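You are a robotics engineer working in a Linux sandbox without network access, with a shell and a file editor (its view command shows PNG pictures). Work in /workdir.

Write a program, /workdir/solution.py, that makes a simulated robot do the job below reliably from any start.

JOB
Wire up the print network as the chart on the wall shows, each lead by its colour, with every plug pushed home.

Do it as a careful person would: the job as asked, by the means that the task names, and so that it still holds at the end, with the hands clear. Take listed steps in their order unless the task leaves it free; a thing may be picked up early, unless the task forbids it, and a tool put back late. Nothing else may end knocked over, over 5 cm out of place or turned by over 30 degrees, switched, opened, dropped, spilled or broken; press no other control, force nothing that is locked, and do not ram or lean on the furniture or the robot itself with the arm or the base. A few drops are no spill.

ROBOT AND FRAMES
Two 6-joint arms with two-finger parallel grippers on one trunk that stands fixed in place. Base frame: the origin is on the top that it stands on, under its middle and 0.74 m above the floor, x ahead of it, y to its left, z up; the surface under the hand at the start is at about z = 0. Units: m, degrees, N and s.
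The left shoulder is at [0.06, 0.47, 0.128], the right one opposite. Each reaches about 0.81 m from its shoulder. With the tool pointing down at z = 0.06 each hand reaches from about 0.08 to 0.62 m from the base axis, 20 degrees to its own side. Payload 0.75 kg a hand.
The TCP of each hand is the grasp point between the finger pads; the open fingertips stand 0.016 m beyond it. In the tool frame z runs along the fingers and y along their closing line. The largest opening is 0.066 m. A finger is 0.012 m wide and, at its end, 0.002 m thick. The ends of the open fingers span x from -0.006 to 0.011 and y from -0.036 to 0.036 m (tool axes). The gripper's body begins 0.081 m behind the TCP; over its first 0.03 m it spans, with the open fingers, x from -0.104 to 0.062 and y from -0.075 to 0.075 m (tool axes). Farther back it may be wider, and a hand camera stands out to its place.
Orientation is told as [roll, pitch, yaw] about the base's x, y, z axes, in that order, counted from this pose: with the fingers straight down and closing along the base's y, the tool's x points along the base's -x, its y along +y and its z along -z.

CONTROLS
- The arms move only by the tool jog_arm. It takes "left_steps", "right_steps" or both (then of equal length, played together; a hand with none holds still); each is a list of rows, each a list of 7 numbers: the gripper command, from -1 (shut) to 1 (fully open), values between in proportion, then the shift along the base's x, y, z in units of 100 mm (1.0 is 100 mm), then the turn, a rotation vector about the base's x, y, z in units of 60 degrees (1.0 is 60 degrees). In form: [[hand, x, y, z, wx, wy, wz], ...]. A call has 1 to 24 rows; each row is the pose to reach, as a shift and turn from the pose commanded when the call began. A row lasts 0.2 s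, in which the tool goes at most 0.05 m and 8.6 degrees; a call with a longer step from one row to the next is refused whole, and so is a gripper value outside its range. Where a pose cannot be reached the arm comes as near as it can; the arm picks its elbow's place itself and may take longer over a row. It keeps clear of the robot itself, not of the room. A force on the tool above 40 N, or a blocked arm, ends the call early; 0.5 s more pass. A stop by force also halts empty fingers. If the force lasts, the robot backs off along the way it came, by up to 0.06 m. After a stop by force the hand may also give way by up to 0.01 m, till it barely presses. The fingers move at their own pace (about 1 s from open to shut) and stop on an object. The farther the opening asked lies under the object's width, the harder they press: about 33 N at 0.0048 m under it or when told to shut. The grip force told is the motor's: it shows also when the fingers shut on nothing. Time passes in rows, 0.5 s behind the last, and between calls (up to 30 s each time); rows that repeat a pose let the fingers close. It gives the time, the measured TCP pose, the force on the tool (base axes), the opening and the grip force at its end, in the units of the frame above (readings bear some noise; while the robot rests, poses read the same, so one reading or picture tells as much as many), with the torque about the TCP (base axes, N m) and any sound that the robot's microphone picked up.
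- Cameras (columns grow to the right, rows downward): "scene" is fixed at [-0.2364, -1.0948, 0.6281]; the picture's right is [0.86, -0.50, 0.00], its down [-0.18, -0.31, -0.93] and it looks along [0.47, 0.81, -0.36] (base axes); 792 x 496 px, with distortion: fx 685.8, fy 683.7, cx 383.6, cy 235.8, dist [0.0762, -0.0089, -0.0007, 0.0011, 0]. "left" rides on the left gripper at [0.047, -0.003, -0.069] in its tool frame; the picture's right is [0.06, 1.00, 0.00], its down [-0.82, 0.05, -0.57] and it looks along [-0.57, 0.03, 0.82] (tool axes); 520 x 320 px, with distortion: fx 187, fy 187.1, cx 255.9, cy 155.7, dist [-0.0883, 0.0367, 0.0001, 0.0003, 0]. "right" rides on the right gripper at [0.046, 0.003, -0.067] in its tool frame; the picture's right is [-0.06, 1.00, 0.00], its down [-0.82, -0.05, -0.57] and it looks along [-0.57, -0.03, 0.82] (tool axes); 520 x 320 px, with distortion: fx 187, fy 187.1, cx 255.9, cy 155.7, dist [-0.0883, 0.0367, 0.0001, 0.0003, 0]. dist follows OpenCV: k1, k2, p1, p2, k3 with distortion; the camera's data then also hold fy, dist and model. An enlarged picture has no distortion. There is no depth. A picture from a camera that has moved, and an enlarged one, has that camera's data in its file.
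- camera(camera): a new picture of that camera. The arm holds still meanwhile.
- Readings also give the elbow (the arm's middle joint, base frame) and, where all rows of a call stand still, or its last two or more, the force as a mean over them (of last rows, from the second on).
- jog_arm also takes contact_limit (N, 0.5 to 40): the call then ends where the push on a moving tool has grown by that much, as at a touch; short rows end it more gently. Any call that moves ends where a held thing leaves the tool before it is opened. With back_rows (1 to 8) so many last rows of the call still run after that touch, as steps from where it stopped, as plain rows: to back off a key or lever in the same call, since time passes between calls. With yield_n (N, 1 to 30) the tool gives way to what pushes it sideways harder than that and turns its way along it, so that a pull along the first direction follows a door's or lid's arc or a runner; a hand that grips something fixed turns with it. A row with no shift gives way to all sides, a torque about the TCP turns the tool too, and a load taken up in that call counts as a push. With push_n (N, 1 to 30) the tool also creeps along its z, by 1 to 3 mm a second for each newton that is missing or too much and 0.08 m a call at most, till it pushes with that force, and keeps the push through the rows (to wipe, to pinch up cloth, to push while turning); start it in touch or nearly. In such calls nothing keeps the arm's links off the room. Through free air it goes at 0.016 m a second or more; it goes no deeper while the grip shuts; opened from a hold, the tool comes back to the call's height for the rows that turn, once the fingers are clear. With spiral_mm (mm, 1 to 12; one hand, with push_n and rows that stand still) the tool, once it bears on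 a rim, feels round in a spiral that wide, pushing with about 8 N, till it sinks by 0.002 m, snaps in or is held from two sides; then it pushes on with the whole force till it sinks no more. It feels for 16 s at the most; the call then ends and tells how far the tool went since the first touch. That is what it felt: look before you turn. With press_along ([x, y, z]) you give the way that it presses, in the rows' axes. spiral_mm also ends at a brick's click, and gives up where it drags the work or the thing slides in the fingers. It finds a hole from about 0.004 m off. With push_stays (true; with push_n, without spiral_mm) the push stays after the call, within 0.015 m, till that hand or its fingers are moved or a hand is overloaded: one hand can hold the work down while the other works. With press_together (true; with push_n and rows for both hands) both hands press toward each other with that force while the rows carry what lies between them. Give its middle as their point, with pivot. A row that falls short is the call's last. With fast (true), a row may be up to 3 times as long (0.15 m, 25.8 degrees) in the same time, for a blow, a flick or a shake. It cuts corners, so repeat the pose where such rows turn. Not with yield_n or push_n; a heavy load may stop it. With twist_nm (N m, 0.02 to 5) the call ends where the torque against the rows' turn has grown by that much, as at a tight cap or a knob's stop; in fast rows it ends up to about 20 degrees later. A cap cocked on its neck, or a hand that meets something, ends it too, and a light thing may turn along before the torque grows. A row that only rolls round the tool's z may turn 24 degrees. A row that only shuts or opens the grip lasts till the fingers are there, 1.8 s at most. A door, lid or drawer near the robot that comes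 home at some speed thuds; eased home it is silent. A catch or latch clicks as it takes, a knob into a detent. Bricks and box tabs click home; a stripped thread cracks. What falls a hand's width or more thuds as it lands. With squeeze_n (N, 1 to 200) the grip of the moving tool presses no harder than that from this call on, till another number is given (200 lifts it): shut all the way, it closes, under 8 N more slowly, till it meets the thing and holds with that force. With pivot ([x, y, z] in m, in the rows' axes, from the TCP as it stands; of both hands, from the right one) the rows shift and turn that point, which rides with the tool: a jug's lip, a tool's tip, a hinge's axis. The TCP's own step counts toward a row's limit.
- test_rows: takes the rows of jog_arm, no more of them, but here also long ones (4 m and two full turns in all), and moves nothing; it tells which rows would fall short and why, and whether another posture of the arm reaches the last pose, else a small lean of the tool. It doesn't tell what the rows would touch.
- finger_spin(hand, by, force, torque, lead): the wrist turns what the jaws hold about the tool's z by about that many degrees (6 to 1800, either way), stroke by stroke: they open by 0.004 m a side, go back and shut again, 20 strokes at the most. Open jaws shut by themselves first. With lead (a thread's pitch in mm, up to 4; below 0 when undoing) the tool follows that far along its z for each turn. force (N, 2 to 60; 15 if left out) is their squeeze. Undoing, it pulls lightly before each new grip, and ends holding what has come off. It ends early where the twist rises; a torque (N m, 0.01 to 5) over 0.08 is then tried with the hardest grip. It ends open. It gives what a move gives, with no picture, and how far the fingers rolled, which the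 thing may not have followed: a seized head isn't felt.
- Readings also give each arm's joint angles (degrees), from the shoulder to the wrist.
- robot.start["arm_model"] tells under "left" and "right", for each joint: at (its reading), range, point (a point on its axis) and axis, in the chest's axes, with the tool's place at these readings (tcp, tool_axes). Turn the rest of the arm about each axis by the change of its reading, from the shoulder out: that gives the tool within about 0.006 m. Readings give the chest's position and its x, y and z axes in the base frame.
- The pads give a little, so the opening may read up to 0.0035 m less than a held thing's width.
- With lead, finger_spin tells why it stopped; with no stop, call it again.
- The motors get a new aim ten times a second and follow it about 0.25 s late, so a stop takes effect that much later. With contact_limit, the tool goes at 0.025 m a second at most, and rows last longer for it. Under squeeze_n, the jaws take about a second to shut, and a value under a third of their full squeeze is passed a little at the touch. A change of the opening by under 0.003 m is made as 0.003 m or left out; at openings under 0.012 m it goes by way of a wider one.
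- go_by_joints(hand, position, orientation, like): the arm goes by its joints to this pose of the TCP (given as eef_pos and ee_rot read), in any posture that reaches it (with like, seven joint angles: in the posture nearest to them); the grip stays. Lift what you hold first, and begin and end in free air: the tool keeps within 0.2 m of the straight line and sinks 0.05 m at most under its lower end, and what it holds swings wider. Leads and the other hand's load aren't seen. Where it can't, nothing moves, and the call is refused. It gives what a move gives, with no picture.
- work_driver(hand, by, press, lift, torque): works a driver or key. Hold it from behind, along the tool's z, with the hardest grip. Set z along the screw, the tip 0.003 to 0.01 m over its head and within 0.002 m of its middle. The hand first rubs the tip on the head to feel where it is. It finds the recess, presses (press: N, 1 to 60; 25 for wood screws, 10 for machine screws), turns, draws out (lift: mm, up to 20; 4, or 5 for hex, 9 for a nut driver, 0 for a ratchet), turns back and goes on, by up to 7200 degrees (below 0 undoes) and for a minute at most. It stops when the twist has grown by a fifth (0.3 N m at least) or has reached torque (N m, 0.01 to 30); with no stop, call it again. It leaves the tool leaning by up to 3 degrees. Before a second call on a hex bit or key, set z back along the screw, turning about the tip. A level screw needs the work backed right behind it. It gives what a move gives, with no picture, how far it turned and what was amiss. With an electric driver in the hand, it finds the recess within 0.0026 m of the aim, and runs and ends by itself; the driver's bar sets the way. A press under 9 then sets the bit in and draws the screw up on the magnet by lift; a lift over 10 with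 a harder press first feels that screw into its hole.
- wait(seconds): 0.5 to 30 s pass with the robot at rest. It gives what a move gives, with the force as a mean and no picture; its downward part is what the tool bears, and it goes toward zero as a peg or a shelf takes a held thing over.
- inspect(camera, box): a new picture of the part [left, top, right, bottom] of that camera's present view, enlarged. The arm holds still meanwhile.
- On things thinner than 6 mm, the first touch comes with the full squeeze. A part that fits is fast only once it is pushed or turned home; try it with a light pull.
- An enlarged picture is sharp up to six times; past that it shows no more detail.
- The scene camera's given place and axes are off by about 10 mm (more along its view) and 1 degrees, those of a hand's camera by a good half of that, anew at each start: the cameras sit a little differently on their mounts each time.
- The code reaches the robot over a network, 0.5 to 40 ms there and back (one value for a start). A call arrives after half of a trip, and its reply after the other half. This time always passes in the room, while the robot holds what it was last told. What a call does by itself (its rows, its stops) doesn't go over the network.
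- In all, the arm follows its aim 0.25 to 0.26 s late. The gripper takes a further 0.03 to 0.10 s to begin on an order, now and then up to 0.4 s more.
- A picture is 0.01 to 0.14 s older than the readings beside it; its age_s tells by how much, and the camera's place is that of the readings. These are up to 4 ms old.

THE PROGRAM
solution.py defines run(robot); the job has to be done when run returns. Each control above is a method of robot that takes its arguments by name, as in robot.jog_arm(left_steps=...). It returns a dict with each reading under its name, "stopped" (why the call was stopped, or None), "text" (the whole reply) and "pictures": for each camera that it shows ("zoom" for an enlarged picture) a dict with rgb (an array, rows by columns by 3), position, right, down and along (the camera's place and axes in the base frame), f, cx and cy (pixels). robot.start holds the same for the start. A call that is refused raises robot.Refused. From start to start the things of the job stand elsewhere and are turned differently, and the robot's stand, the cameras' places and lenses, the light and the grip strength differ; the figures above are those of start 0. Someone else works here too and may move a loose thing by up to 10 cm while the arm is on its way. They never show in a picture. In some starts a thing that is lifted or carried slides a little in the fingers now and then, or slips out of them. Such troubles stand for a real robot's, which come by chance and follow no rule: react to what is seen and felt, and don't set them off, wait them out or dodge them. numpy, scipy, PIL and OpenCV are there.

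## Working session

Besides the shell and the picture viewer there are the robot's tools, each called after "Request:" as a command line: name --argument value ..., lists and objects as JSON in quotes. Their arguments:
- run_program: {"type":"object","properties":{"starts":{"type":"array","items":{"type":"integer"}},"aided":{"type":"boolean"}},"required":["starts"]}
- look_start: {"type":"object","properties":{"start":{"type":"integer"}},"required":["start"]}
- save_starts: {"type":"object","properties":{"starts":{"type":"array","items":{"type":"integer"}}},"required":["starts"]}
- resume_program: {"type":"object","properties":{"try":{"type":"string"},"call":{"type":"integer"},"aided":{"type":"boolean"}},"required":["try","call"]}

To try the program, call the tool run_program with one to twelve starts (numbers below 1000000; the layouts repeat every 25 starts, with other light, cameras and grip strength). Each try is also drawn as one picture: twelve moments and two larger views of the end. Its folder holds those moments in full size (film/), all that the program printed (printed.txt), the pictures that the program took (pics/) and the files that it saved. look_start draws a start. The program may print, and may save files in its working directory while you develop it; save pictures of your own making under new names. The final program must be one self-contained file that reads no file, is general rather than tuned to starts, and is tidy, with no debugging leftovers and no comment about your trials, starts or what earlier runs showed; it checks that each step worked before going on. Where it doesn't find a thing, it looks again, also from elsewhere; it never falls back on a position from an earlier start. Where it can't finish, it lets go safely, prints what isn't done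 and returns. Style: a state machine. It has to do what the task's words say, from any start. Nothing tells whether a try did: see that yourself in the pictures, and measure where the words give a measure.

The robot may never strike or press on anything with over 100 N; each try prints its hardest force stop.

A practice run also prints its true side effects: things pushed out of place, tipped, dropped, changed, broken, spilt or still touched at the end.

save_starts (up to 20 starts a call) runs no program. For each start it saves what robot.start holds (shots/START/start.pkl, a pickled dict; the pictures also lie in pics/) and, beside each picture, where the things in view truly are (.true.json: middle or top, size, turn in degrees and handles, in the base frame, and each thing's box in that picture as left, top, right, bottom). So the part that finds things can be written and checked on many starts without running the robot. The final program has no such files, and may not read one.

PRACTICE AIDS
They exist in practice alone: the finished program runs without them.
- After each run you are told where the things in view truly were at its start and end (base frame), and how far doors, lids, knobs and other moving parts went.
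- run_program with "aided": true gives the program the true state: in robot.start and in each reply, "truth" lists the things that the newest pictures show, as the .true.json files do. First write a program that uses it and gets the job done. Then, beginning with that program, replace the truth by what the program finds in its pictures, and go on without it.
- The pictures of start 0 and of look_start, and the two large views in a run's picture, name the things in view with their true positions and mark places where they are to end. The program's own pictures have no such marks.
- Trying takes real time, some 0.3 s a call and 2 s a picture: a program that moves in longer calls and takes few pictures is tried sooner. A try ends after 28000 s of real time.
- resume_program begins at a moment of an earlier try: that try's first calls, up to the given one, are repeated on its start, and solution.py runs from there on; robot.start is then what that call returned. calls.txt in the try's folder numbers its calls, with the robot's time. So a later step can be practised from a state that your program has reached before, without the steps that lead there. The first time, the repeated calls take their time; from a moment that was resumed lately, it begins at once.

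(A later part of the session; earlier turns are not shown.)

```bash
cd /workdir && python3 sm.py 059; cat sm.py; ls runs/059_start48 runs/059_start48/film
```

```text
### 059_start48 ['END 675.6 432 seated 14 checked 14']
  SEARCH #36
#134 red PRINT SERVER DC IN right 25 (-85,-238,7;32) 0.99 h(3.4,-11.9,-0.4|0.87) at(-1.9,-0.9,0.9) E:none(4.7,-0.5,-2.9) push4->(6.8,0.3,-5.2) WITHDRAW#159 h(0.,-10.4,-11.7|1.00) at(-1.8,-0.8,1.2) E:sank(5.2,0.5,2.8) push1->(9.6,0.1,2.6)
#245 grey PRINT SERVER USB right 30 (-96,-141,6;41) 0.36 h(3.4,-13.9,-0.4|0.97) at(-1.1,-2.2,1.2) E:none(2.1,-0.3,3.) WITHDRAW#266 h(3.3,-14.2,6.6|0.94) at(-2.9,-1.2,1.7) E:snap(7.8,0.4,0.5) push0->(7.8,0.4,0.5)
#383 yellow MODEM OUT left 35 INDIRECT-CORD (-38,95,7;-2) 0.96
  check 14 
### 059_start49 ['END 668.2 412 seated 14 checked 14']
#268 grey LABEL PRINTER USB right 30 INDIRECT-CORD (-31,-173,6;2) 0.81
#304 grey PRINT SERVER USB right 30 (-37,-117,6;7) 0.77 h(2.,-13.5,0.6|0.99) at(-2.1,-0.9,1.6) E:none(1.3,0.5,2.2) WITHDRAW#323 h(1.7,-13.6,5.5|1.00) at(-2.7,-1.3,1.3) E:none(3.3,0.4,-0.) push2->(7.5,-0.1,0.3)
#340 green PRINT SERVER LAN right 30 (-45,-73,7;38) 0.98 !!approach: the plug is not where it was
  check 14 LABEL PRINTER DC IN:0°/-2.3/0.96
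### 059_start50 ['END 649.5 420 seated 14 checked 14']
#232 yellow MODEM OUT left 30 INDIRECT-CORD (-51,98,7;12) 0.97
#316 grey PRINT SERVER USB right 30 (-39,-153,6;18) 0.78 h(2.8,-13.1,-0.7|1.00) at(-1.6,-1.2,1.7) E:none(2.2,0.9,1.) WITHDRAW#338 h(2.8,-13.2,0.8|0.95) at(-2.5,-0.8,1.9) E:none(2.9,0.7,0.4) push3->(7.5,-0.2,0.)
  check 14 PRINT SERVER USB:-0°/-0.2/0.55
### 059_start51 ['END 600.0 385 seated 14 checked 14']
#345 blue COMPUTER LAN left 30 (-146,178,7;56) 0.98 !!approach: the plug is not where it was
  check 14 
### 059_start52 ['END 647.2 406 seated 14 checked 14']
#251 yellow GATEWAY WAN left 30 INDIRECT-CORD (-74,22,7;-16) 0.86 RU0/26/0.84
#310 red POWER DC A right 30 INDIRECT-CORD (-54,-313,7;47) 0.99
  check 14 
### 059_start53 ['END 637.1 412 seated 14 checked 14']
#153 red PRINT SERVER DC IN right 30 (-110,-235,8;1) 0.98 h(2.5,-12.,-0.3|0.91) at(-1.8,-0.6,1.1) E:none(4.6,0.4,-3.) push4->(6.4,0.3,-3.4) WITHDRAW#178 h(-0.2,-11.1,-10.|0.99) at(-3.4,-0.6,1.9) E:snap(8.5,0.,-0.6) push0->(8.5,0.,-0.6)
#365 yellow GATEWAY WAN left 30 INDIRECT-CORD (-43,35,7;-2) 0.97
  check 14 PRINT SERVER USB:2°/-0.4/0.31
### 059_start54 ['END 689.6 437 seated 14 checked 14']
#109 blue COMPUTER LAN left 20 (-139,209,7;-35) 0.94 !!approach: the plug is not where it was
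#119 blue COMPUTER LAN left 25 INDIRECT-CORD (-101,252,8;-14) 1.00 RU0/26/0.81
#205 grey PRINT SERVER USB left 10 INDIRECT (-156,104,6;-63) 0.50 !!approach: the plug is not where it was
  SEARCH #213
#360 blue GATEWAY LAN 1 left 25 (-154,106,7;-62) 0.91 RU47/15/0.00 !!grasp: the fingers don't hold the plug
  check 17 DISK USB:2°/2.2/0.72 COMPUTER USB:1°/0.2/0.52 LABEL PRINTER DC IN:-1°/-1.5/0.96
### 059_start55 ['END 675.8 399 seated 14 checked 14']
  SEARCH #59
#105 green GATEWAY LAN 2 left 40 (-30,91,7;-19) 0.94 h(1.9,-11.6,-0.|1.00) at(-1.4,0.4,2.2) E:sank(7.2,-1.,0.2) push8->(11.9,-0.6,0.8)
#164 grey PRINT SERVER USB right 30 (-53,-166,6;-3) 0.50 h(2.6,-15.4,-0.2|0.97) at(-1.4,-0.1,0.2) E:none(-0.5,4.6,-1.4) WITHDRAW#184 h(2.3,-15.2,-0.|0.93) at(-1.9,-1.2,2.) E:snap(7.9,0.4,-0.) push0->(8.,0.3,-0.)
  check 14 
### 059_start56 ['END 567.9 380 seated 14 checked 14']
  SEARCH #36
#296 green GATEWAY LAN 2 right 30 (-43,-41,7;6) 1.00 h(3.5,-11.7,-1.6|0.96) at(-0.7,0.3,2.7) E:none(8.1,0.7,0.6) << the right went: [0.006, 0.0004, 0.0003] stopped in row 2 (right hand): the force on the t>> push4->(13.1,0.3,1.)
  check 14 
### 059_start57 ['END 592.7 392 seated 14 checked 14']
  SEARCH #36
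#64 black COMPUTER USB left 25 (-88,289,6;-10) 0.92 !!lift: a cord is caught between the fingers
#97 yellow GATEWAY WAN left 30 (-61,48,7;15) 0.96 h(5.5,-10.4,0.9|0.87) at(-3.3,1.1,1.6) E:sank(5.7,0.1,-1.2) push7->(12.2,0.4,0.)
  check 14 
### 059_start58 ['END 593.0 382 seated 14 checked 14']
  check 14 
### 059_start59 ['END 653.5 426 seated 14 checked 14']
  SEARCH #36
#40 blue COMPUTER LAN left 25 (-105,186,7;-28) 0.98 h(4.3,-12.9,-0.2|1.00) at(-1.2,0.1,1.9) E:none(0.4,-4.5,-0.6) WITHDRAW#60 h(4.2,-12.8,-0.3|0.99) at(-2.7,1.1,1.9) E:sank(11.5,0.2,0.5) push2->(13.,0.5,0.8)
#169 red POWER DC A right 30 (-189,-299,7;-23) 1.00 !!approach: the plug is not where it was
#368 yellow GATEWAY WAN left 30 (-73,25,7;-14) 0.77 RU41/15/0.00 h(8.2,-14.9,-21.9|1.00) !!examine: the plug has slid too far in the fingers PUT_DOWN#382
  check 14 LABEL PRINTER DC IN:-0°/-2.1/0.95
# sm.py RUNPREFIX [v]: one line for each plug (v) or only the troubles
import sys,re,glob
v=len(sys.argv)>2
for d in sorted(glob.glob(f'/workdir/runs/{sys.argv[1]}*')):
    try: L=open(d+'/log.txt').read().split('\n')
    except: continue
    print('###',d.split('/')[-1],[l for l in L if l.startswith('END')])
    cur=None; st=''; out=[]; bad=False; chk=[]
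    def flush():
        global cur,bad
        if cur and (v or bad): print(cur)
        cur=None; bad=False
    tip=None
    for l in L:
        m=re.match(r'  (\w+) #(\d+)',l)
        if l.startswith('=='):
            flush(); cur=re.sub(r'\s+',' ',l[3:]); cur=re.sub(r'\[ ?(\S+) (\S+) (\S+) \S+ \S+ (\S+?) ?\]',lambda m:'(%.0f,%.0f,%.0f;%.0f)'%tuple(map(float,m.groups())),cur); bad='INDIRECT' in l; continue
        if m:
            if st=='align' and tip and cur: cur+=' at(%s,%s,%s)'%tuple(tip[:3])
            if st=='push' and cur: cur+=' push%d->(%s,%s,%s)'%(n-1,*tip[:3]); bad|=n>7
            st=m[1]; n=0
            if st in('approach','take_cord') and cur: cur='#'+m[2]+' '+cur
            if st in('withdraw','put_down') and cur: cur+=' '+st.upper()+'#'+m[2]; bad=True
            if st in ('check','search','finish'): flush()
            if 'RUNUP' in l: cur+=' RU'+l.split()[-1]
            if st=='search': print('  SEARCH #'+m[2])
            continue
        t=re.search(r'tip \[([^\]]*)\]',l)
        if t:
            tip=t[1].split(); n+=1
            if st=='enter' and n==1: cur+=' E:%s(%s,%s,%s)'%('snap' if 'snap' in l else 'sank' if 'sank' in l else 'none',*tip[:3])
        if 'held [' in l and st=='examine' and cur:
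            h=re.search(r'held \[([^\]]*)\] (\S+)',l); x=h[1].split(); cur+=' h(%s,%s,%s|%s)'%(x[0],x[2],x[4],h[2])
        if 'INSOCKET' in l and st=='check': x=l.split(); chk.append('' if abs(float(x[-3])-.5)<1.6 and float(x[-1])>.55 and abs(float(x[-5]))<7 else ' '.join(x[1:-6])+':'+x[-5]+'°/'+x[-3]+'/'+x[-1])
        if 'SETBACK' in l:
            if cur: cur+=' !!'+re.sub(r' [A-Z][A-Z 12]+ (Setback|Unreachable)',':',l[13:150]).split(' -> ')[0]; bad=True
            else: print(l[:200])
        elif re.search('leant|blocked|limit|thud|Error|left the|heard: (?!snap)',l):
            s=' <<'+re.sub(r'.*gap \S+','',l)[:90]+'>>'
            if cur: cur+=s; bad=True
            else: print(l[:200])
    flush(); print('  check',len(chk),' '.join(c for c in chk if c))
runs/059_start48:
calls.txt
ck
film
film.png
log.txt
moves.pkl
pics
pics.pkl
printed.txt
solution.py

runs/059_start48/film:
00_0s.png
01_26s.png
02_54s.png
03_85s.png
04_116s.png
05_153s.png
06_207s.png
07_263s.png
08_339s.png
09_457s.png
10_566s.png
11_676s.png
```

View /workdir/runs/059_start55/film.png

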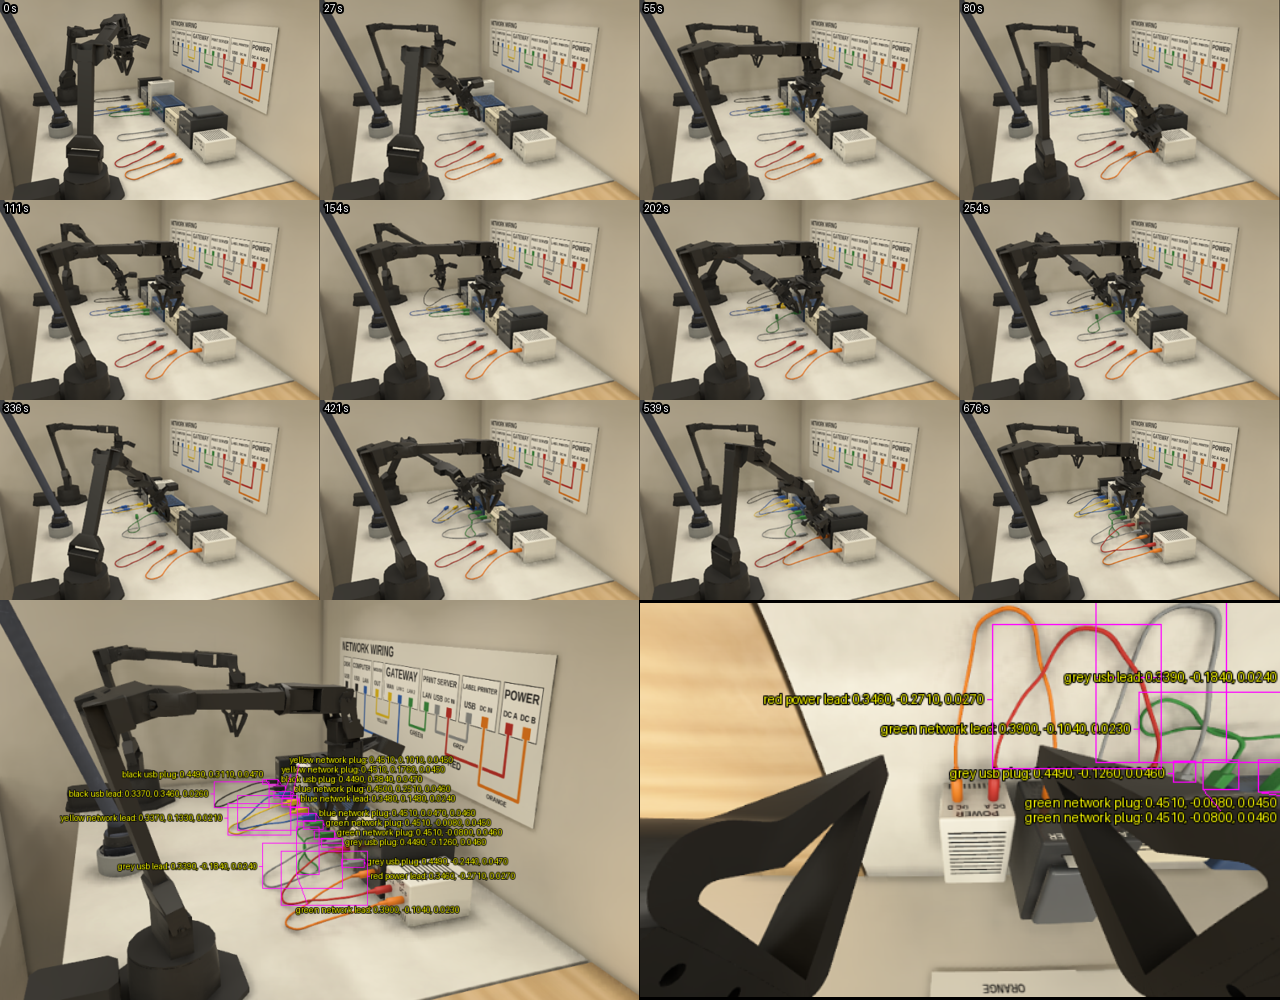

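Request:
run_program --starts '[60,61,62,63,64,65,66,67,68,69,70,71]'

```text
start 60: the program ran to its end; ended at 636 s after 403 calls; force stops 0; side effects: none; picture: runs/060_start60/film.png
truly, at the start (base frame, m): black usb lead middle [0.311, 0.28, 0.003]; black usb plug middle [0.428, 0.295, 0.006], turned -96.0 degrees; black usb plug middle [0.422, 0.241, 0.006], turned -96.0 degrees; blue network lead middle [0.215, 0.18, 0.003]; blue network plug middle [0.324, 0.23, 0.007], turned -78.0 degrees; blue network plug middle [0.335, 0.177, 0.007], turned -78.0 degrees; yellow network lead middle [0.311, 0.078, 0.003]; yellow network plug middle [0.415, 0.138, 0.007], turned -73.0 degrees; yellow network plug middle [0.43, 0.087, 0.007], turned -73.0 degrees; green network lead middle [0.263, -0.04, 0.004]; green network plug middle [0.353, 0.039, 0.007], turned -62.0 degrees; green network plug middle [0.379, -0.008, 0.007], turned -62.0 degrees; grey usb lead middle [0.241, -0.069, 0.003]; grey usb plug middle [0.358, -0.057, 0.007], turned -98.0 degrees; grey usb plug middle [0.35, -0.111, 0.006], turned -93.0 degrees; red power lead middle [0.323, -0.246, 0.003]
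truly, at the end (base frame, m): black usb lead middle [0.337, 0.348, 0.025]; black usb plug middle [0.449, 0.311, 0.047], turned -90.0 degrees; blue network lead middle [0.348, 0.15, 0.026]; blue network plug middle [0.451, 0.251, 0.046], turned -90.0 degrees; blue network plug middle [0.451, 0.047, 0.045], turned -91.0 degrees; yellow network lead middle [0.339, 0.145, 0.021]; yellow network plug middle [0.451, 0.176, 0.046], turned -90.0 degrees; yellow network plug middle [0.452, 0.101, 0.046], turned -90.0 degrees; green network lead middle [0.346, -0.076, 0.024]; green network plug middle [0.451, -0.007, 0.045], turned -90.0 degrees; green network plug middle [0.451, -0.08, 0.046], turned -91.0 degrees; grey usb lead middle [0.34, -0.174, 0.024]; grey usb plug middle [0.449, -0.126, 0.047], turned -89.0 degrees; grey usb plug middle [0.449, -0.243, 0.046], turned -91.0 degrees; red power lead middle [0.347, -0.269, 0.025]; red power plug middle [0.45, -0.172, 0.046], turned -89.0 degrees

start 61: the program ran to its end; ended at 710 s after 445 calls; force stops 0; side effects: none; picture: runs/060_start61/film.png
truly, at the start (base frame, m): black usb lead middle [0.256, 0.324, 0.003]; black usb plug middle [0.368, 0.362, 0.006], turned -85.0 degrees; black usb plug middle [0.373, 0.308, 0.006], turned -85.0 degrees; blue network lead middle [0.324, 0.189, 0.003]; blue network plug middle [0.427, 0.25, 0.007], turned -72.0 degrees; blue network plug middle [0.444, 0.2, 0.007], turned -71.0 degrees; yellow network lead middle [0.262, 0.111, 0.003]; yellow network plug middle [0.379, 0.141, 0.007], turned -88.0 degrees; yellow network plug middle [0.38, 0.087, 0.007], turned -89.0 degrees; green network lead middle [0.273, 0.008, 0.003]; green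 network plug middle [0.397, 0.022, 0.007], turned -94.0 degrees; green network plug middle [0.382, -0.031, 0.007], turned -97.0 degrees; grey usb lead middle [0.211, -0.066, 0.003]; grey usb plug middle [0.322, -0.085, 0.006], turned -113.0 degrees; grey usb plug middle [0.312, -0.133, 0.006], turned -118.0 degrees; red power lead middle [0.256, -0.202, 0.003]
truly, at the end (base frame, m): black usb lead middle [0.337, 0.345, 0.026]; black usb plug middle [0.449, 0.384, 0.046], turned -90.0 degrees; black usb plug middle [0.449, 0.311, 0.047], turned -89.0 degrees; blue network lead middle [0.348, 0.15, 0.027]; blue network plug middle [0.451, 0.251, 0.046], turned -90.0 degrees; blue network plug middle [0.451, 0.047, 0.046], turned -90.0 degrees; yellow network lead middle [0.338, 0.128, 0.021]; yellow network plug middle [0.451, 0.176, 0.045], turned -90.0 degrees; yellow network plug middle [0.451, 0.101, 0.045], turned -90.0 degrees; green network lead middle [0.352, -0.089, 0.03]; green network plug middle [0.45, -0.008, 0.046], turned -86.0 degrees; green network plug middle [0.451, -0.08, 0.046], turned -90.0 degrees; grey usb lead middle [0.352, -0.178, 0.027]; grey usb plug middle [0.449, -0.243, 0.047], turned -90.0 degrees; grey usb plug middle [0.449, -0.126, 0.046], turned -89.0 degrees; red power lead middle [0.347, -0.268, 0.024]

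start 62: the program ran to its end; ended at 1010 s after 649 calls; force stops 0; side effects: none; picture: runs/060_start62/film.png
truly, at the start (base frame, m): black usb lead middle [0.252, 0.425, 0.003]; black usb plug middle [0.369, 0.44, 0.006], turned -96.0 degrees; black usb plug middle [0.363, 0.387, 0.006], turned -96.0 degrees; blue network lead middle [0.249, 0.312, 0.003]; blue network plug middle [0.369, 0.322, 0.007], turned -98.0 degrees; blue network plug middle [0.361, 0.269, 0.007], turned -98.0 degrees; yellow network lead middle [0.191, 0.182, 0.003]; yellow network plug middle [0.311, 0.175, 0.007], turned -105.0 degrees; yellow network plug middle [0.301, 0.143, 0.007], turned -96.0 degrees; green network lead middle [0.257, 0.093, 0.003]; green network plug middle [0.371, 0.062, 0.007], turned -121.0 degrees; green network plug middle [0.348, 0.013, 0.007], turned -118.0 degrees; grey usb lead middle [0.259, -0.072, 0.004]; grey usb plug middle [0.382, -0.051, 0.006], turned -92.0 degrees; grey usb plug middle [0.366, -0.098, 0.006], turned -89.0 degrees; red power lead middle [0.222, -0.137, 0.004]
truly, at the end (base frame, m): black usb lead middle [0.287, 0.398, 0.026]; black usb plug middle [0.399, 0.434, 0.047], turned -90.0 degrees; black usb plug middle [0.399, 0.361, 0.047], turned -90.0 degrees; blue network lead middle [0.297, 0.198, 0.028]; blue network plug middle [0.401, 0.301, 0.046], turned -90.0 degrees; blue network plug middle [0.401, 0.097, 0.046], turned -90.0 degrees; yellow network lead middle [0.287, 0.189, 0.024]; yellow network plug middle [0.401, 0.226, 0.046], turned -90.0 degrees; yellow network plug middle [0.401, 0.151, 0.046], turned -90.0 degrees; green network lead middle [0.287, 0.006, 0.022];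 green network plug middle [0.401, 0.043, 0.045], turned -90.0 degrees; green network plug middle [0.401, -0.03, 0.045], turned -90.0 degrees; grey usb lead middle [0.298, -0.128, 0.022]; grey usb plug middle [0.39, -0.091, 0.007], turned -74.0 degrees; grey usb plug middle [0.4, -0.076, 0.046], turned -90.0 degrees; red power lead middle [0.297, -0.215, 0.023]
grasp (LABEL PRINTER USB): no straight way
grasp (LABEL PRINTER USB): something is in the hand's way
grasp (LABEL PRINTER USB): something is in the hand's way
grasp (LABEL PRINTER USB): no straight way
approach (LABEL PRINTER USB): the plug is not where it was
take_cord (LABEL PRINTER USB): no place to take the cord
take_cord (LABEL PRINTER USB): the fingers don't hold the cord alone
take_cord (LABEL PRINTER USB): the fingers don't hold the cord alone
take_cord (LABEL PRINTER USB): the fingers don't hold the cord alone
take_cord (LABEL PRINTER USB): no place to take the cord
take_cord (LABEL PRINTER USB): no place to take the cord
take_cord (PRINT SERVER USB): no place to take the cord
take_cord (PRINT SERVER USB): no place to take the cord
Not done: no grey plug is home in LABEL PRINTER USB.

start 63: the program ran to its end; ended at 602 s after 383 calls; force stops 0; side effects: none; picture: runs/060_start63/film.png
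truly, at the start (base frame, m): black usb lead middle [0.304, 0.352, 0.003]; black usb plug middle [0.411, 0.401, 0.006], turned -77.0 degrees; black usb plug middle [0.42, 0.357, 0.006], turned -78.0 degrees; blue network lead middle [0.325, 0.297, 0.005]; blue network plug middle [0.442, 0.264, 0.007], turned -118.0 degrees; blue network plug middle [0.414, 0.217, 0.007], turned -120.0 degrees; yellow network lead middle [0.363, 0.109, 0.003]; yellow network plug middle [0.48, 0.137, 0.007], turned -90.0 degrees; yellow network plug middle [0.48, 0.083, 0.007], turned -90.0 degrees; green network lead middle [0.322, 0.002, 0.003]; green network plug middle [0.441, -0.003, 0.007], turned -106.0 degrees; green network plug middle [0.427, -0.055, 0.007], turned -106.0 degrees; grey usb lead middle [0.344, -0.127, 0.003]; grey usb plug middle [0.46, -0.106, 0.006], turned -93.0 degrees; grey usb plug middle [0.458, -0.16, 0.006], turned -93.0 degrees; red power lead middle [0.359, -0.298, 0.003]
truly, at the end (base frame, m): black usb lead middle [0.387, 0.348, 0.026]; black usb plug middle [0.499, 0.384, 0.047], turned -91.0 degrees; black usb plug middle [0.499, 0.311, 0.047], turned -90.0 degrees; blue network lead middle [0.397, 0.148, 0.027]; blue network plug middle [0.501, 0.251, 0.046], turned -90.0 degrees; blue network plug middle [0.501, 0.047, 0.045], turned -90.0 degrees; yellow network lead middle [0.387, 0.138, 0.023]; yellow network plug middle [0.501, 0.176, 0.046], turned -90.0 degrees; yellow network plug middle [0.501, 0.101, 0.045], turned -90.0 degrees; green network lead middle [0.387, -0.043, 0.024]; green network plug middle [0.501, -0.007, 0.045], turned -90.0 degrees; green network plug middle [0.501, -0.08, 0.046], turned -90.0 degrees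; grey usb lead middle [0.389, -0.185, 0.025]; grey usb plug middle [0.499, -0.126, 0.046], turned -90.0 degrees; grey usb plug middle [0.498, -0.244, 0.046], turned -89.0 degrees; red power lead middle [0.406, -0.269, 0.019]

start 64: the program ran to its end; ended at 642 s after 408 calls; force stops 0; side effects: none; picture: runs/060_start64/film.png
truly, at the start (base frame, m): black usb lead middle [0.294, 0.304, 0.003]; black usb plug middle [0.388, 0.375, 0.006], turned -66.0 degrees; black usb plug middle [0.41, 0.326, 0.006], turned -66.0 degrees; blue network lead middle [0.231, 0.211, 0.003]; blue network plug middle [0.348, 0.239, 0.007], turned -89.0 degrees; blue network plug middle [0.348, 0.185, 0.007], turned -89.0 degrees; yellow network lead middle [0.289, 0.114, 0.003]; yellow network plug middle [0.404, 0.15, 0.007], turned -86.0 degrees; yellow network plug middle [0.408, 0.096, 0.007], turned -86.0 degrees; green network lead middle [0.227, 0.023, 0.004]; green network plug middle [0.349, 0.036, 0.007], turned -96.0 degrees; green network plug middle [0.336, -0.017, 0.007], turned -92.0 degrees; grey usb lead middle [0.252, -0.05, 0.004]; grey usb plug middle [0.363, -0.074, 0.006], turned -115.0 degrees; grey usb plug middle [0.35, -0.121, 0.006], turned -116.0 degrees; red power lead middle [0.318, -0.215, 0.003]
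truly, at the end (base frame, m): black usb lead middle [0.337, 0.347, 0.026]; black usb plug middle [0.448, 0.384, 0.047], turned -90.0 degrees; black usb plug middle [0.449, 0.311, 0.046], turned -90.0 degrees; blue network lead middle [0.347, 0.151, 0.028]; blue network plug middle [0.451, 0.251, 0.046], turned -89.0 degrees; blue network plug middle [0.451, 0.048, 0.046], turned -90.0 degrees; yellow network lead middle [0.338, 0.13, 0.021]; yellow network plug middle [0.451, 0.176, 0.045], turned -90.0 degrees; yellow network plug middle [0.451, 0.101, 0.046], turned -90.0 degrees; green network lead middle [0.345, -0.074, 0.024]; green network plug middle [0.451, -0.007, 0.045], turned -90.0 degrees; green network plug middle [0.452, -0.08, 0.046], turned -90.0 degrees; grey usb lead middle [0.341, -0.173, 0.024]; grey usb plug middle [0.449, -0.126, 0.046], turned -90.0 degrees; grey usb plug middle [0.45, -0.244, 0.046], turned -90.0 degrees; red power lead middle [0.347, -0.269, 0.025]

start 65: the program ran to its end; ended at 707 s after 425 calls; force stops 0; side effects: none; picture: runs/060_start65/film.png
truly, at the start (base frame, m): black usb lead middle [0.28, 0.286, 0.003]; black usb plug middle [0.365, 0.368, 0.006], turned -60.0 degrees; black usb plug middle [0.392, 0.321, 0.006], turned -59.0 degrees; blue network lead middle [0.198, 0.239, 0.004]; blue network plug middle [0.317, 0.256, 0.007], turned -94.0 degrees; blue network plug middle [0.312, 0.203, 0.007], turned -95.0 degrees; yellow network lead middle [0.188, 0.09, 0.003]; yellow network plug middle [0.303, 0.127, 0.007], turned -81.0 degrees; yellow network plug middle [0.306, 0.077, 0.007], turned -85.0 degrees; green network lead middle [0.191, 0.008, 0.003]; green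 network plug middle [0.308, -0.001, 0.007], turned -106.0 degrees; green network plug middle [0.298, -0.052, 0.007], turned -108.0 degrees; grey usb lead middle [0.245, -0.117, 0.003]; grey usb plug middle [0.363, -0.105, 0.006], turned -98.0 degrees; grey usb plug middle [0.355, -0.159, 0.006], turned -98.0 degrees; red power lead middle [0.23, -0.316, 0.003]
truly, at the end (base frame, m): black usb lead middle [0.287, 0.347, 0.025]; black usb plug middle [0.399, 0.384, 0.046], turned -90.0 degrees; black usb plug middle [0.399, 0.311, 0.047], turned -90.0 degrees; blue network lead middle [0.298, 0.151, 0.027]; blue network plug middle [0.401, 0.251, 0.046], turned -90.0 degrees; blue network plug middle [0.401, 0.047, 0.046], turned -90.0 degrees; yellow network lead middle [0.288, 0.13, 0.021]; yellow network plug middle [0.401, 0.176, 0.046], turned -91.0 degrees; yellow network plug middle [0.401, 0.101, 0.045], turned -90.0 degrees; green network lead middle [0.287, -0.042, 0.023]; green network plug middle [0.401, -0.007, 0.045], turned -90.0 degrees; green network plug middle [0.401, -0.08, 0.046], turned -90.0 degrees; grey usb lead middle [0.29, -0.184, 0.023]; grey usb plug middle [0.4, -0.126, 0.046], turned -90.0 degrees; grey usb plug middle [0.4, -0.244, 0.046], turned -90.0 degrees; red power lead middle [0.296, -0.271, 0.026]

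start 66: the program ran to its end; ended at 795 s after 475 calls; force stops 0; side effects: none; picture: runs/060_start66/film.png
truly, at the start (base frame, m): black usb lead middle [0.27, 0.281, 0.003]; black usb plug middle [0.389, 0.306, 0.006], turned -91.0 degrees; black usb plug middle [0.379, 0.251, 0.006], turned -87.0 degrees; blue network lead middle [0.19, 0.246, 0.004]; blue network plug middle [0.311, 0.289, 0.007], turned -83.0 degrees; blue network plug middle [0.299, 0.228, 0.007], turned -74.0 degrees; yellow network lead middle [0.186, 0.152, 0.003]; yellow network plug middle [0.302, 0.181, 0.007], turned -89.0 degrees; yellow network plug middle [0.304, 0.127, 0.007], turned -89.0 degrees; green network lead middle [0.187, 0.055, 0.003]; green network plug middle [0.3, 0.094, 0.007], turned -84.0 degrees; green network plug middle [0.306, 0.04, 0.007], turned -84.0 degrees; grey usb lead middle [0.261, -0.05, 0.003]; grey usb plug middle [0.377, -0.031, 0.006], turned -94.0 degrees; grey usb plug middle [0.373, -0.085, 0.006], turned -94.0 degrees; red power lead middle [0.199, -0.24, 0.003]
truly, at the end (base frame, m): black usb lead middle [0.287, 0.395, 0.024]; black usb plug middle [0.399, 0.434, 0.046], turned -90.0 degrees; black usb plug middle [0.399, 0.361, 0.046], turned -90.0 degrees; blue network lead middle [0.297, 0.2, 0.027]; blue network plug middle [0.401, 0.301, 0.046], turned -90.0 degrees; blue network plug middle [0.401, 0.097, 0.045], turned -90.0 degrees; yellow network lead middle [0.288, 0.179, 0.021]; yellow network plug middle [0.401, 0.226, 0.045], turned -90.0 degrees; yellow network plug middle [0.401, 0.151, 0.046], turned -90.0 degrees; green network lead middle [0.287, 0.006, 0.023]; green network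 plug middle [0.401, 0.044, 0.045], turned -91.0 degrees; green network plug middle [0.401, -0.03, 0.046], turned -90.0 degrees; grey usb lead middle [0.289, -0.138, 0.025]; grey usb plug middle [0.399, -0.078, 0.048], turned -86.0 degrees; grey usb plug middle [0.399, -0.194, 0.046], turned -91.0 degrees; red power lead middle [0.297, -0.221, 0.024]
approach (COMPUTER LAN): the plug is not where it was

start 67: the program ran to its end; ended at 935 s after 596 calls; force stops 0; side effects: none; picture: runs/060_start67/film.png
truly, at the start (base frame, m): black usb lead middle [0.321, 0.328, 0.003]; black usb plug middle [0.436, 0.354, 0.006], turned -91.0 degrees; black usb plug middle [0.435, 0.3, 0.006], turned -91.0 degrees; blue network lead middle [0.285, 0.203, 0.003]; blue network plug middle [0.393, 0.254, 0.007], turned -77.0 degrees; blue network plug middle [0.405, 0.201, 0.007], turned -77.0 degrees; yellow network lead middle [0.312, 0.132, 0.003]; yellow network plug middle [0.429, 0.163, 0.007], turned -88.0 degrees; yellow network plug middle [0.43, 0.109, 0.007], turned -88.0 degrees; green network lead middle [0.244, -0.051, 0.003]; green network plug middle [0.331, 0.031, 0.007], turned -59.0 degrees; green network plug middle [0.359, -0.015, 0.007], turned -59.0 degrees; grey usb lead middle [0.264, -0.162, 0.004]; grey usb plug middle [0.356, -0.088, 0.006], turned -63.0 degrees; grey usb plug middle [0.379, -0.136, 0.006], turned -65.0 degrees; red power lead middle [0.226, -0.227, 0.003]
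truly, at the end (base frame, m): black usb lead middle [0.337, 0.348, 0.025]; blue network lead middle [0.348, 0.15, 0.027]; blue network plug middle [0.451, 0.251, 0.046], turned -90.0 degrees; blue network plug middle [0.451, 0.047, 0.046], turned -90.0 degrees; yellow network lead middle [0.338, 0.129, 0.021]; yellow network plug middle [0.451, 0.176, 0.046], turned -90.0 degrees; yellow network plug middle [0.451, 0.101, 0.046], turned -90.0 degrees; green network lead middle [0.337, -0.045, 0.023]; green network plug middle [0.451, -0.007, 0.045], turned -91.0 degrees; green network plug middle [0.451, -0.08, 0.046], turned -89.0 degrees; grey usb lead middle [0.339, -0.185, 0.023]; grey usb plug middle [0.449, -0.126, 0.045], turned -90.0 degrees; grey usb plug middle [0.449, -0.244, 0.046], turned -90.0 degrees; red power lead middle [0.346, -0.274, 0.027]; red power plug middle [0.45, -0.172, 0.047], turned -89.0 degrees; red power plug middle [0.45, -0.367, 0.046], turned -90.0 degrees
take_cord (PRINT SERVER USB): no place to take the cord
take_cord (PRINT SERVER USB): no place to take the cord
take_cord (PRINT SERVER USB): the fingers don't hold the cord alone
Not done: no grey plug is home in PRINT SERVER USB.

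start 68: the program ran to its end; ended at 657 s after 392 calls; force stops 0; side effects: none; picture: runs/060_start68/film.png
truly, at the start (base frame, m): black usb lead middle [0.278, 0.367, 0.003]; black usb plug middle [0.396, 0.376, 0.006], turned -99.0 degrees; black usb plug middle [0.387, 0.323, 0.006], turned -99.0 degrees; blue network lead middle [0.236, 0.22, 0.004]; blue network plug middle [0.341, 0.274, 0.007], turned -74.0 degrees; blue network plug middle [0.356, 0.222, 0.008], turned -78.0 degrees; yellow network lead middle [0.315, 0.175, 0.003]; yellow network plug middle [0.435, 0.154, 0.007], turned -113.0 degrees; yellow network plug middle [0.411, 0.105, 0.007], turned -113.0 degrees; green network lead middle [0.233, -0.038, 0.004]; green network plug middle [0.337, 0.021, 0.007], turned -70.0 degrees; green network plug middle [0.351, -0.023, 0.007], turned -73.0 degrees; grey usb lead middle [0.265, -0.078, 0.003]; grey usb plug middle [0.384, -0.092, 0.006], turned -107.0 degrees; grey usb plug middle [0.362, -0.142, 0.006], turned -104.0 degrees; red power lead middle [0.323, -0.222, 0.003]
truly, at the end (base frame, m): black usb lead middle [0.337, 0.348, 0.026]; black usb plug middle [0.449, 0.384, 0.046], turned -90.0 degrees; black usb plug middle [0.449, 0.311, 0.047], turned -90.0 degrees; blue network lead middle [0.347, 0.148, 0.027]; blue network plug middle [0.451, 0.251, 0.046], turned -90.0 degrees; blue network plug middle [0.451, 0.047, 0.045], turned -90.0 degrees; yellow network lead middle [0.337, 0.139, 0.022]; yellow network plug middle [0.451, 0.176, 0.045], turned -91.0 degrees; yellow network plug middle [0.451, 0.101, 0.045], turned -90.0 degrees; green network lead middle [0.337, -0.044, 0.023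]; green network plug middle [0.451, -0.007, 0.045], turned -91.0 degrees; green network plug middle [0.452, -0.08, 0.046], turned -90.0 degrees; grey usb lead middle [0.339, -0.187, 0.024]; grey usb plug middle [0.45, -0.126, 0.046], turned -90.0 degrees; grey usb plug middle [0.45, -0.244, 0.046], turned -90.0 degrees; red power lead middle [0.347, -0.269, 0.025]

start 69: the program ran to its end; ended at 650 s after 406 calls; force stops 0; side effects: none; picture: runs/060_start69/film.png
truly, at the start (base frame, m): black usb lead middle [0.277, 0.376, 0.003]; black usb plug middle [0.394, 0.392, 0.006], turned -95.0 degrees; black usb plug middle [0.389, 0.339, 0.006], turned -95.0 degrees; blue network lead middle [0.264, 0.203, 0.003]; blue network plug middle [0.374, 0.251, 0.007], turned -78.0 degrees; blue network plug middle [0.383, 0.199, 0.007], turned -80.0 degrees; yellow network lead middle [0.236, 0.117, 0.003]; yellow network plug middle [0.353, 0.106, 0.007], turned -107.0 degrees; yellow network plug middle [0.345, 0.07, 0.007], turned -107.0 degrees; green network lead middle [0.273, -0.016, 0.003]; green network plug middle [0.393, -0.006, 0.007], turned -98.0 degrees; green network plug middle [0.385, -0.059, 0.007], turned -98.0 degrees; grey usb lead middle [0.276, -0.126, 0.003]; grey usb plug middle [0.391, -0.101, 0.006], turned -91.0 degrees; grey usb plug middle [0.39, -0.155, 0.006], turned -91.0 degrees; red power lead middle [0.169, -0.101, 0.004]
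truly, at the end (base frame, m): black usb lead middle [0.337, 0.348, 0.026]; black usb plug middle [0.449, 0.384, 0.047], turned -90.0 degrees; black usb plug middle [0.449, 0.311, 0.047], turned -90.0 degrees; blue network lead middle [0.347, 0.15, 0.026]; blue network plug middle [0.45, 0.251, 0.046], turned -90.0 degrees; blue network plug middle [0.451, 0.047, 0.046], turned -91.0 degrees; yellow network lead middle [0.344, 0.14, 0.017]; yellow network plug middle [0.451, 0.176, 0.046], turned -89.0 degrees; yellow network plug middle [0.451, 0.101, 0.046], turned -90.0 degrees; green network lead middle [0.337, -0.042, 0.023]; green network plug middle [0.451, -0.007, 0.045], turned -90.0 degrees; green network plug middle [0.452, -0.08, 0.046], turned -90.0 degrees; grey usb lead middle [0.339, -0.186, 0.024]; grey usb plug middle [0.449, -0.126, 0.046], turned -89.0 degrees; grey usb plug middle [0.449, -0.244, 0.046], turned -91.0 degrees; red power lead middle [0.345, -0.27, 0.025]
approach (PRINT SERVER DC IN): the plug is not where it was

start 70: the program ran to its end; ended at 633 s after 403 calls; force stops 0; side effects: none; picture: runs/060_start70/film.png
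truly, at the start (base frame, m): black usb lead middle [0.237, 0.346, 0.003]; black usb plug middle [0.334, 0.414, 0.006], turned -69.0 degrees; black usb plug middle [0.354, 0.363, 0.006], turned -69.0 degrees; blue network lead middle [0.168, 0.222, 0.003]; blue network plug middle [0.266, 0.291, 0.007], turned -68.0 degrees; blue network plug middle [0.287, 0.241, 0.007], turned -68.0 degrees; yellow network lead middle [0.273, 0.212, 0.005]; yellow network plug middle [0.396, 0.207, 0.007], turned -126.0 degrees; yellow network plug middle [0.364, 0.164, 0.007], turned -126.0 degrees; green network lead middle [0.205, 0.055, 0.003]; green network plug middle [0.323, 0.078, 0.007], turned -92.0 degrees; green network plug middle [0.32, 0.024, 0.007], turned -92.0 degrees; grey usb lead middle [0.205, -0.027, 0.003]; grey usb plug middle [0.323, -0.031, 0.006], turned -105.0 degrees; grey usb plug middle [0.309, -0.083, 0.006], turned -105.0 degrees; red power lead middle [0.222, -0.229, 0.004]
truly, at the end (base frame, m): black usb lead middle [0.287, 0.397, 0.026]; black usb plug middle [0.399, 0.434, 0.047], turned -90.0 degrees; black usb plug middle [0.399, 0.361, 0.047], turned -90.0 degrees; blue network lead middle [0.298, 0.201, 0.026]; blue network plug middle [0.401, 0.301, 0.046], turned -90.0 degrees; blue network plug middle [0.401, 0.097, 0.046], turned -90.0 degrees; yellow network lead middle [0.3, 0.152, 0.024]; yellow network plug middle [0.4, 0.226, 0.046], turned -91.0 degrees; yellow network plug middle [0.401, 0.151, 0.046], turned -90.0 degrees; green network lead middle [0.287, 0.007, 0.022]; green network plug middle [0.401, 0.044, 0.045], turned -91.0 degrees; green network plug middle [0.401, -0.03, 0.045], turned -90.0 degrees; grey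 usb lead middle [0.289, -0.136, 0.025]; grey usb plug middle [0.399, -0.076, 0.047], turned -90.0 degrees; grey usb plug middle [0.399, -0.194, 0.046], turned -90.0 degrees; red power lead middle [0.298, -0.218, 0.022]
approach (LABEL PRINTER DC IN): the plug is not where it was

start 71: the program ran to its end; ended at 738 s after 462 calls; force stops 0; side effects: none; picture: runs/060_start71/film.png
truly, at the start (base frame, m): black usb lead middle [0.298, 0.326, 0.003]; black usb plug middle [0.39, 0.4, 0.006], turned -65.0 degrees; black usb plug middle [0.413, 0.351, 0.006], turned -65.0 degrees; blue network lead middle [0.208, 0.24, 0.003]; blue network plug middle [0.322, 0.277, 0.007], turned -85.0 degrees; blue network plug middle [0.327, 0.223, 0.007], turned -85.0 degrees; yellow network lead middle [0.313, 0.11, 0.003]; yellow network plug middle [0.417, 0.17, 0.007], turned -73.0 degrees; yellow network plug middle [0.433, 0.118, 0.007], turned -73.0 degrees; green network lead middle [0.253, -0.024, 0.004]; green network plug middle [0.348, 0.049, 0.007], turned -65.0 degrees; green network plug middle [0.37, 0.002, 0.008], turned -65.0 degrees; grey usb lead middle [0.26, -0.033, 0.004]; grey usb plug middle [0.373, -0.067, 0.006], turned -119.0 degrees; grey usb plug middle [0.345, -0.114, 0.006], turned -119.0 degrees; red power lead middle [0.321, -0.228, 0.003]
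truly, at the end (base frame, m): black usb lead middle [0.337, 0.398, 0.026]; black usb plug middle [0.449, 0.434, 0.047], turned -90.0 degrees; black usb plug middle [0.449, 0.361, 0.047], turned -90.0 degrees; blue network lead middle [0.348, 0.2, 0.026]; blue network plug middle [0.451, 0.301, 0.046], turned -90.0 degrees; blue network plug middle [0.451, 0.097, 0.046], turned -90.0 degrees; yellow network lead middle [0.338, 0.197, 0.021]; yellow network plug middle [0.451, 0.226, 0.045], turned -90.0 degrees; yellow network plug middle [0.451, 0.151, 0.046], turned -90.0 degrees; green network lead middle [0.337, 0.008, 0.023]; green network plug middle [0.451, 0.043, 0.046], turned -90.0 degrees; green network plug middle [0.451, -0.03, 0.046], turned -90.0 degrees; grey usb lead middle [0.339, -0.135, 0.024]; grey usb plug middle [0.449, -0.076, 0.046], turned -89.0 degrees; grey usb plug middle [0.449, -0.194, 0.046], turned -90.0 degrees; red power lead middle [0.346, -0.218, 0.024]
take_cord (POWER DC A): no place to take the cord
take_cord (POWER DC A): no place to take the cord
take_cord (POWER DC A): no place to take the cord
```

```bash
cd /workdir && python3 sm.py 060 | cut -c1-330
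```

```text
### 060_start60 ['END 636.0 403 seated 14 checked 14']
#177 red POWER DC A right 30 INDIRECT-CORD (-31,-303,7;-0) 0.98
#356 yellow GATEWAY WAN left 30 INDIRECT-CORD (-38,41,7;8) 0.93
  check 14 
### 060_start61 ['END 710.4 445 seated 14 checked 14']
  SEARCH #36
  SEARCH #201
  check 26 PRINT SERVER LAN:7°/2.7/1.00 PRINT SERVER LAN:7°/2.6/1.00
### 060_start62 ['END 1010.5 649 seated 13 checked 13']
#321 grey LABEL PRINTER USB right 15 (-38,-205,6;52) 0.71 !!grasp: no straight way
#328 grey LABEL PRINTER USB right 15 (-38,-206,6;53) 0.79 !!grasp: something is in the hand's way
#336 grey LABEL PRINTER USB right 15 (-38,-206,6;52) 0.77 !!grasp: something is in the hand's way
#344 grey LABEL PRINTER USB right 15 (-38,-206,6;52) 0.75 !!grasp: no straight way
#351 grey LABEL PRINTER USB right 15 INDIRECT-CORD (-38,-206,6;53) 0.78
#387 grey LABEL PRINTER USB right 30 (-61,-228,6;49) 0.73 !!approach: the plug is not where it was
#394 grey LABEL PRINTER USB right 50 INDIRECT-CORD (-26,-159,6;69) 0.61 !!take_cord: no place to take the cord
#400 grey LABEL PRINTER USB right 50 INDIRECT-CORD (-25,-158,6;69) 0.62 !!take_cord: the fingers don't hold the cord alone
#411 grey LABEL PRINTER USB right 40 INDIRECT-CORD (-26,-158,6;66) 0.60 !!take_cord: the fingers don't hold the cord alone
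#421 grey LABEL PRINTER USB right 40 INDIRECT-CORD (-26,-158,6;66) 0.64 !!take_cord: the fingers don't hold the cord alone
  SEARCH #433
#443 grey LABEL PRINTER USB right -10 INDIRECT-CORD (-14,-158,6;72) 0.60 !!take_cord: no place to take the cord
#449 grey LABEL PRINTER USB right -10 INDIRECT-CORD (-14,-158,6;72) 0.60 !!take_cord: no place to take the cord
#455 grey LABEL PRINTER USB right -10 INDIRECT-CORD (-14,-158,6;72) 0.60 << heard: pop>>
  SEARCH #482
#506 grey LABEL PRINTER USB right 30 INDIRECT-CORD (-42,-172,6;59) 0.73 << heard: pop>>
  SEARCH #531
#533 grey PRINT SERVER USB right 30 INDIRECT-CORD (-54,-172,6;50) 0.74 !!take_cord: no place to take the cord
#539 grey PRINT SERVER USB right 35 INDIRECT-CORD (-54,-172,6;52) 0.87 !!take_cord: no place to take the cord
#545 grey PRINT SERVER USB right 25 INDIRECT-CORD (-54,-171,6;51) 0.82
  SEARCH #558
#594 grey PRINT SERVER USB right 15 INDIRECT-CORD (-107,-174,6;81) 0.68
  check 44 PRINT SERVER DC IN:-0°/14.0/0.00 PRINT SERVER DC IN:-0°/14.0/0.00 PRINT SERVER USB:17°/8.4/0.04 PRINT SERVER USB:7°/11.3/0.07
### 060_start63 ['END 601.8 383 seated 14 checked 14']
  SEARCH #62
  check 14 
### 060_start64 ['END 642.4 408 seated 14 checked 14']
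  SEARCH #60
#214 red POWER DC A right 30 INDIRECT-CORD (-39,-306,7;-5) 0.99
  check 14 
### 060_start65 ['END 707.3 425 seated 14 checked 14']
#186 blue GATEWAY LAN 1 left 30 (-64,124,7;-25) 0.99 RU41/15/0.00 h(3.8,-11.2,-2.1|0.95) at(-1.4,-1.5,1.9) E:none(-0.8,-4.4,1.5) WITHDRAW#208 h(3.8,-11.2,-2.2|0.95) at(-0.9,0.6,2.4) E:none(7.7,-0.3,1.) push3->(11.8,-0.1,1.1)
#251 grey PRINT SERVER USB right 30 (-53,-153,6;-8) 0.63 h(3.3,-13.9,0.2|0.95) at(-1.4,0.5,1.8) E:none(0.2,0.6,0.9) WITHDRAW#271 h(3.4,-14.1,1.8|0.93) at(-3.,-0.9,1.9) E:sank(1.,0.8,0.3) push4->(7.8,0.,0.7)
  check 14 
### 060_start66 ['END 794.9 475 seated 14 checked 14']
#80 blue COMPUTER LAN left 20 (-113,205,7;-23) 0.99 !!approach: the plug is not where it was
#229 grey LABEL PRINTER USB right 30 INDIRECT-CORD (-43,-182,6;-3) 0.73
#264 grey PRINT SERVER USB right 30 (-44,-136,6;33) 0.88 h(4.6,-12.9,-0.1|1.00) at(-1.7,-1.2,1.2) E:none(2.8,0.5,-0.3) WITHDRAW#283 h(4.8,-13.1,-0.8|1.00) at(-2.3,-1.,2.) E:none(2.4,-0.1,1.6) WITHDRAW#296 h(4.6,-13.3,2.9|0.99) at(-1.8,-1.2,3.8) E:none(2.9,-0.,0.4) WITHDRAW#312 h(4.2,-13.,4.2|0.96) at(-2.3,0.7,-0.2) E:none(-1.4,3
  check 14 
### 060_start67 ['END 935.0 596 seated 13 checked 13']
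  SEARCH #365
  SEARCH #402
  SEARCH #438
  SEARCH #476
#478 grey PRINT SERVER USB right 10 INDIRECT-CORD (-18,-165,6;-171) 0.29 !!take_cord: no place to take the cord
  SEARCH #484
  SEARCH #522
  SEARCH #558
#560 grey PRINT SERVER USB right 10 INDIRECT-CORD (-15,-170,6;-173) 0.31 !!take_cord: no place to take the cord
  SEARCH #566
#572 grey PRINT SERVER USB right 25 INDIRECT-CORD (-10,-189,6;-6) 0.36 !!take_cord: the fingers don't hold the cord alone
  check 25 PRINT SERVER USB:-1°/1.2/0.29 PRINT SERVER USB:-1°/1.6/0.25
### 060_start68 ['END 656.7 392 seated 14 checked 14']
  SEARCH #36
#250 red POWER DC A right 30 INDIRECT-CORD (-34,-312,7;-4) 0.99
  check 14 PRINT SERVER USB:0°/0.1/0.54
### 060_start69 ['END 649.7 406 seated 14 checked 14']
  SEARCH #36
#255 red PRINT SERVER DC IN right 30 (-184,-127,8;-2) 0.99 !!approach: the plug is not where it was
  check 14 
### 060_start70 ['END 633.0 403 seated 14 checked 14']
#201 orange LABEL PRINTER DC IN right 35 (-14,-378,7;-18) 0.94 !!approach: the plug is not where it was
#305 green GATEWAY LAN 2 right 30 (-92,-17,7;22) 0.87 RU-44/3/0.36 h(8.5,-12.4,0.6|0.96) at(-1.1,-1.5,2.1) E:sank(5.9,1.5,0.4) push8->(11.4,1.2,0.9)
  check 14 
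### 060_start71 ['END 737.8 462 seated 14 checked 14']
#239 red POWER DC A right 30 INDIRECT-CORD (-34,-315,7;-22) 0.98 !!take_cord: no place to take the cord
#268 red POWER DC A right 30 INDIRECT-CORD (-34,-314,7;-22) 0.98 !!take_cord: no place to take the cord
#274 red POWER DC A right 40 INDIRECT-CORD (-34,-314,7;-22) 0.98 !!take_cord: no place to take the cord
#329 yellow GATEWAY WAN left 30 INDIRECT-CORD (-36,26,7;-6) 0.95
#362 red POWER DC A right 25 INDIRECT-CORD (-34,-314,7;-22) 0.98 << heard: pop>>
  SEARCH #388
#417 red POWER DC A right 30 INDIRECT-CORD (-79,-352,7;-33) 0.84
  check 30 LABEL PRINTER USB:-12°/3.2/0.00 LABEL PRINTER USB:-0°/14.0/0.00
```

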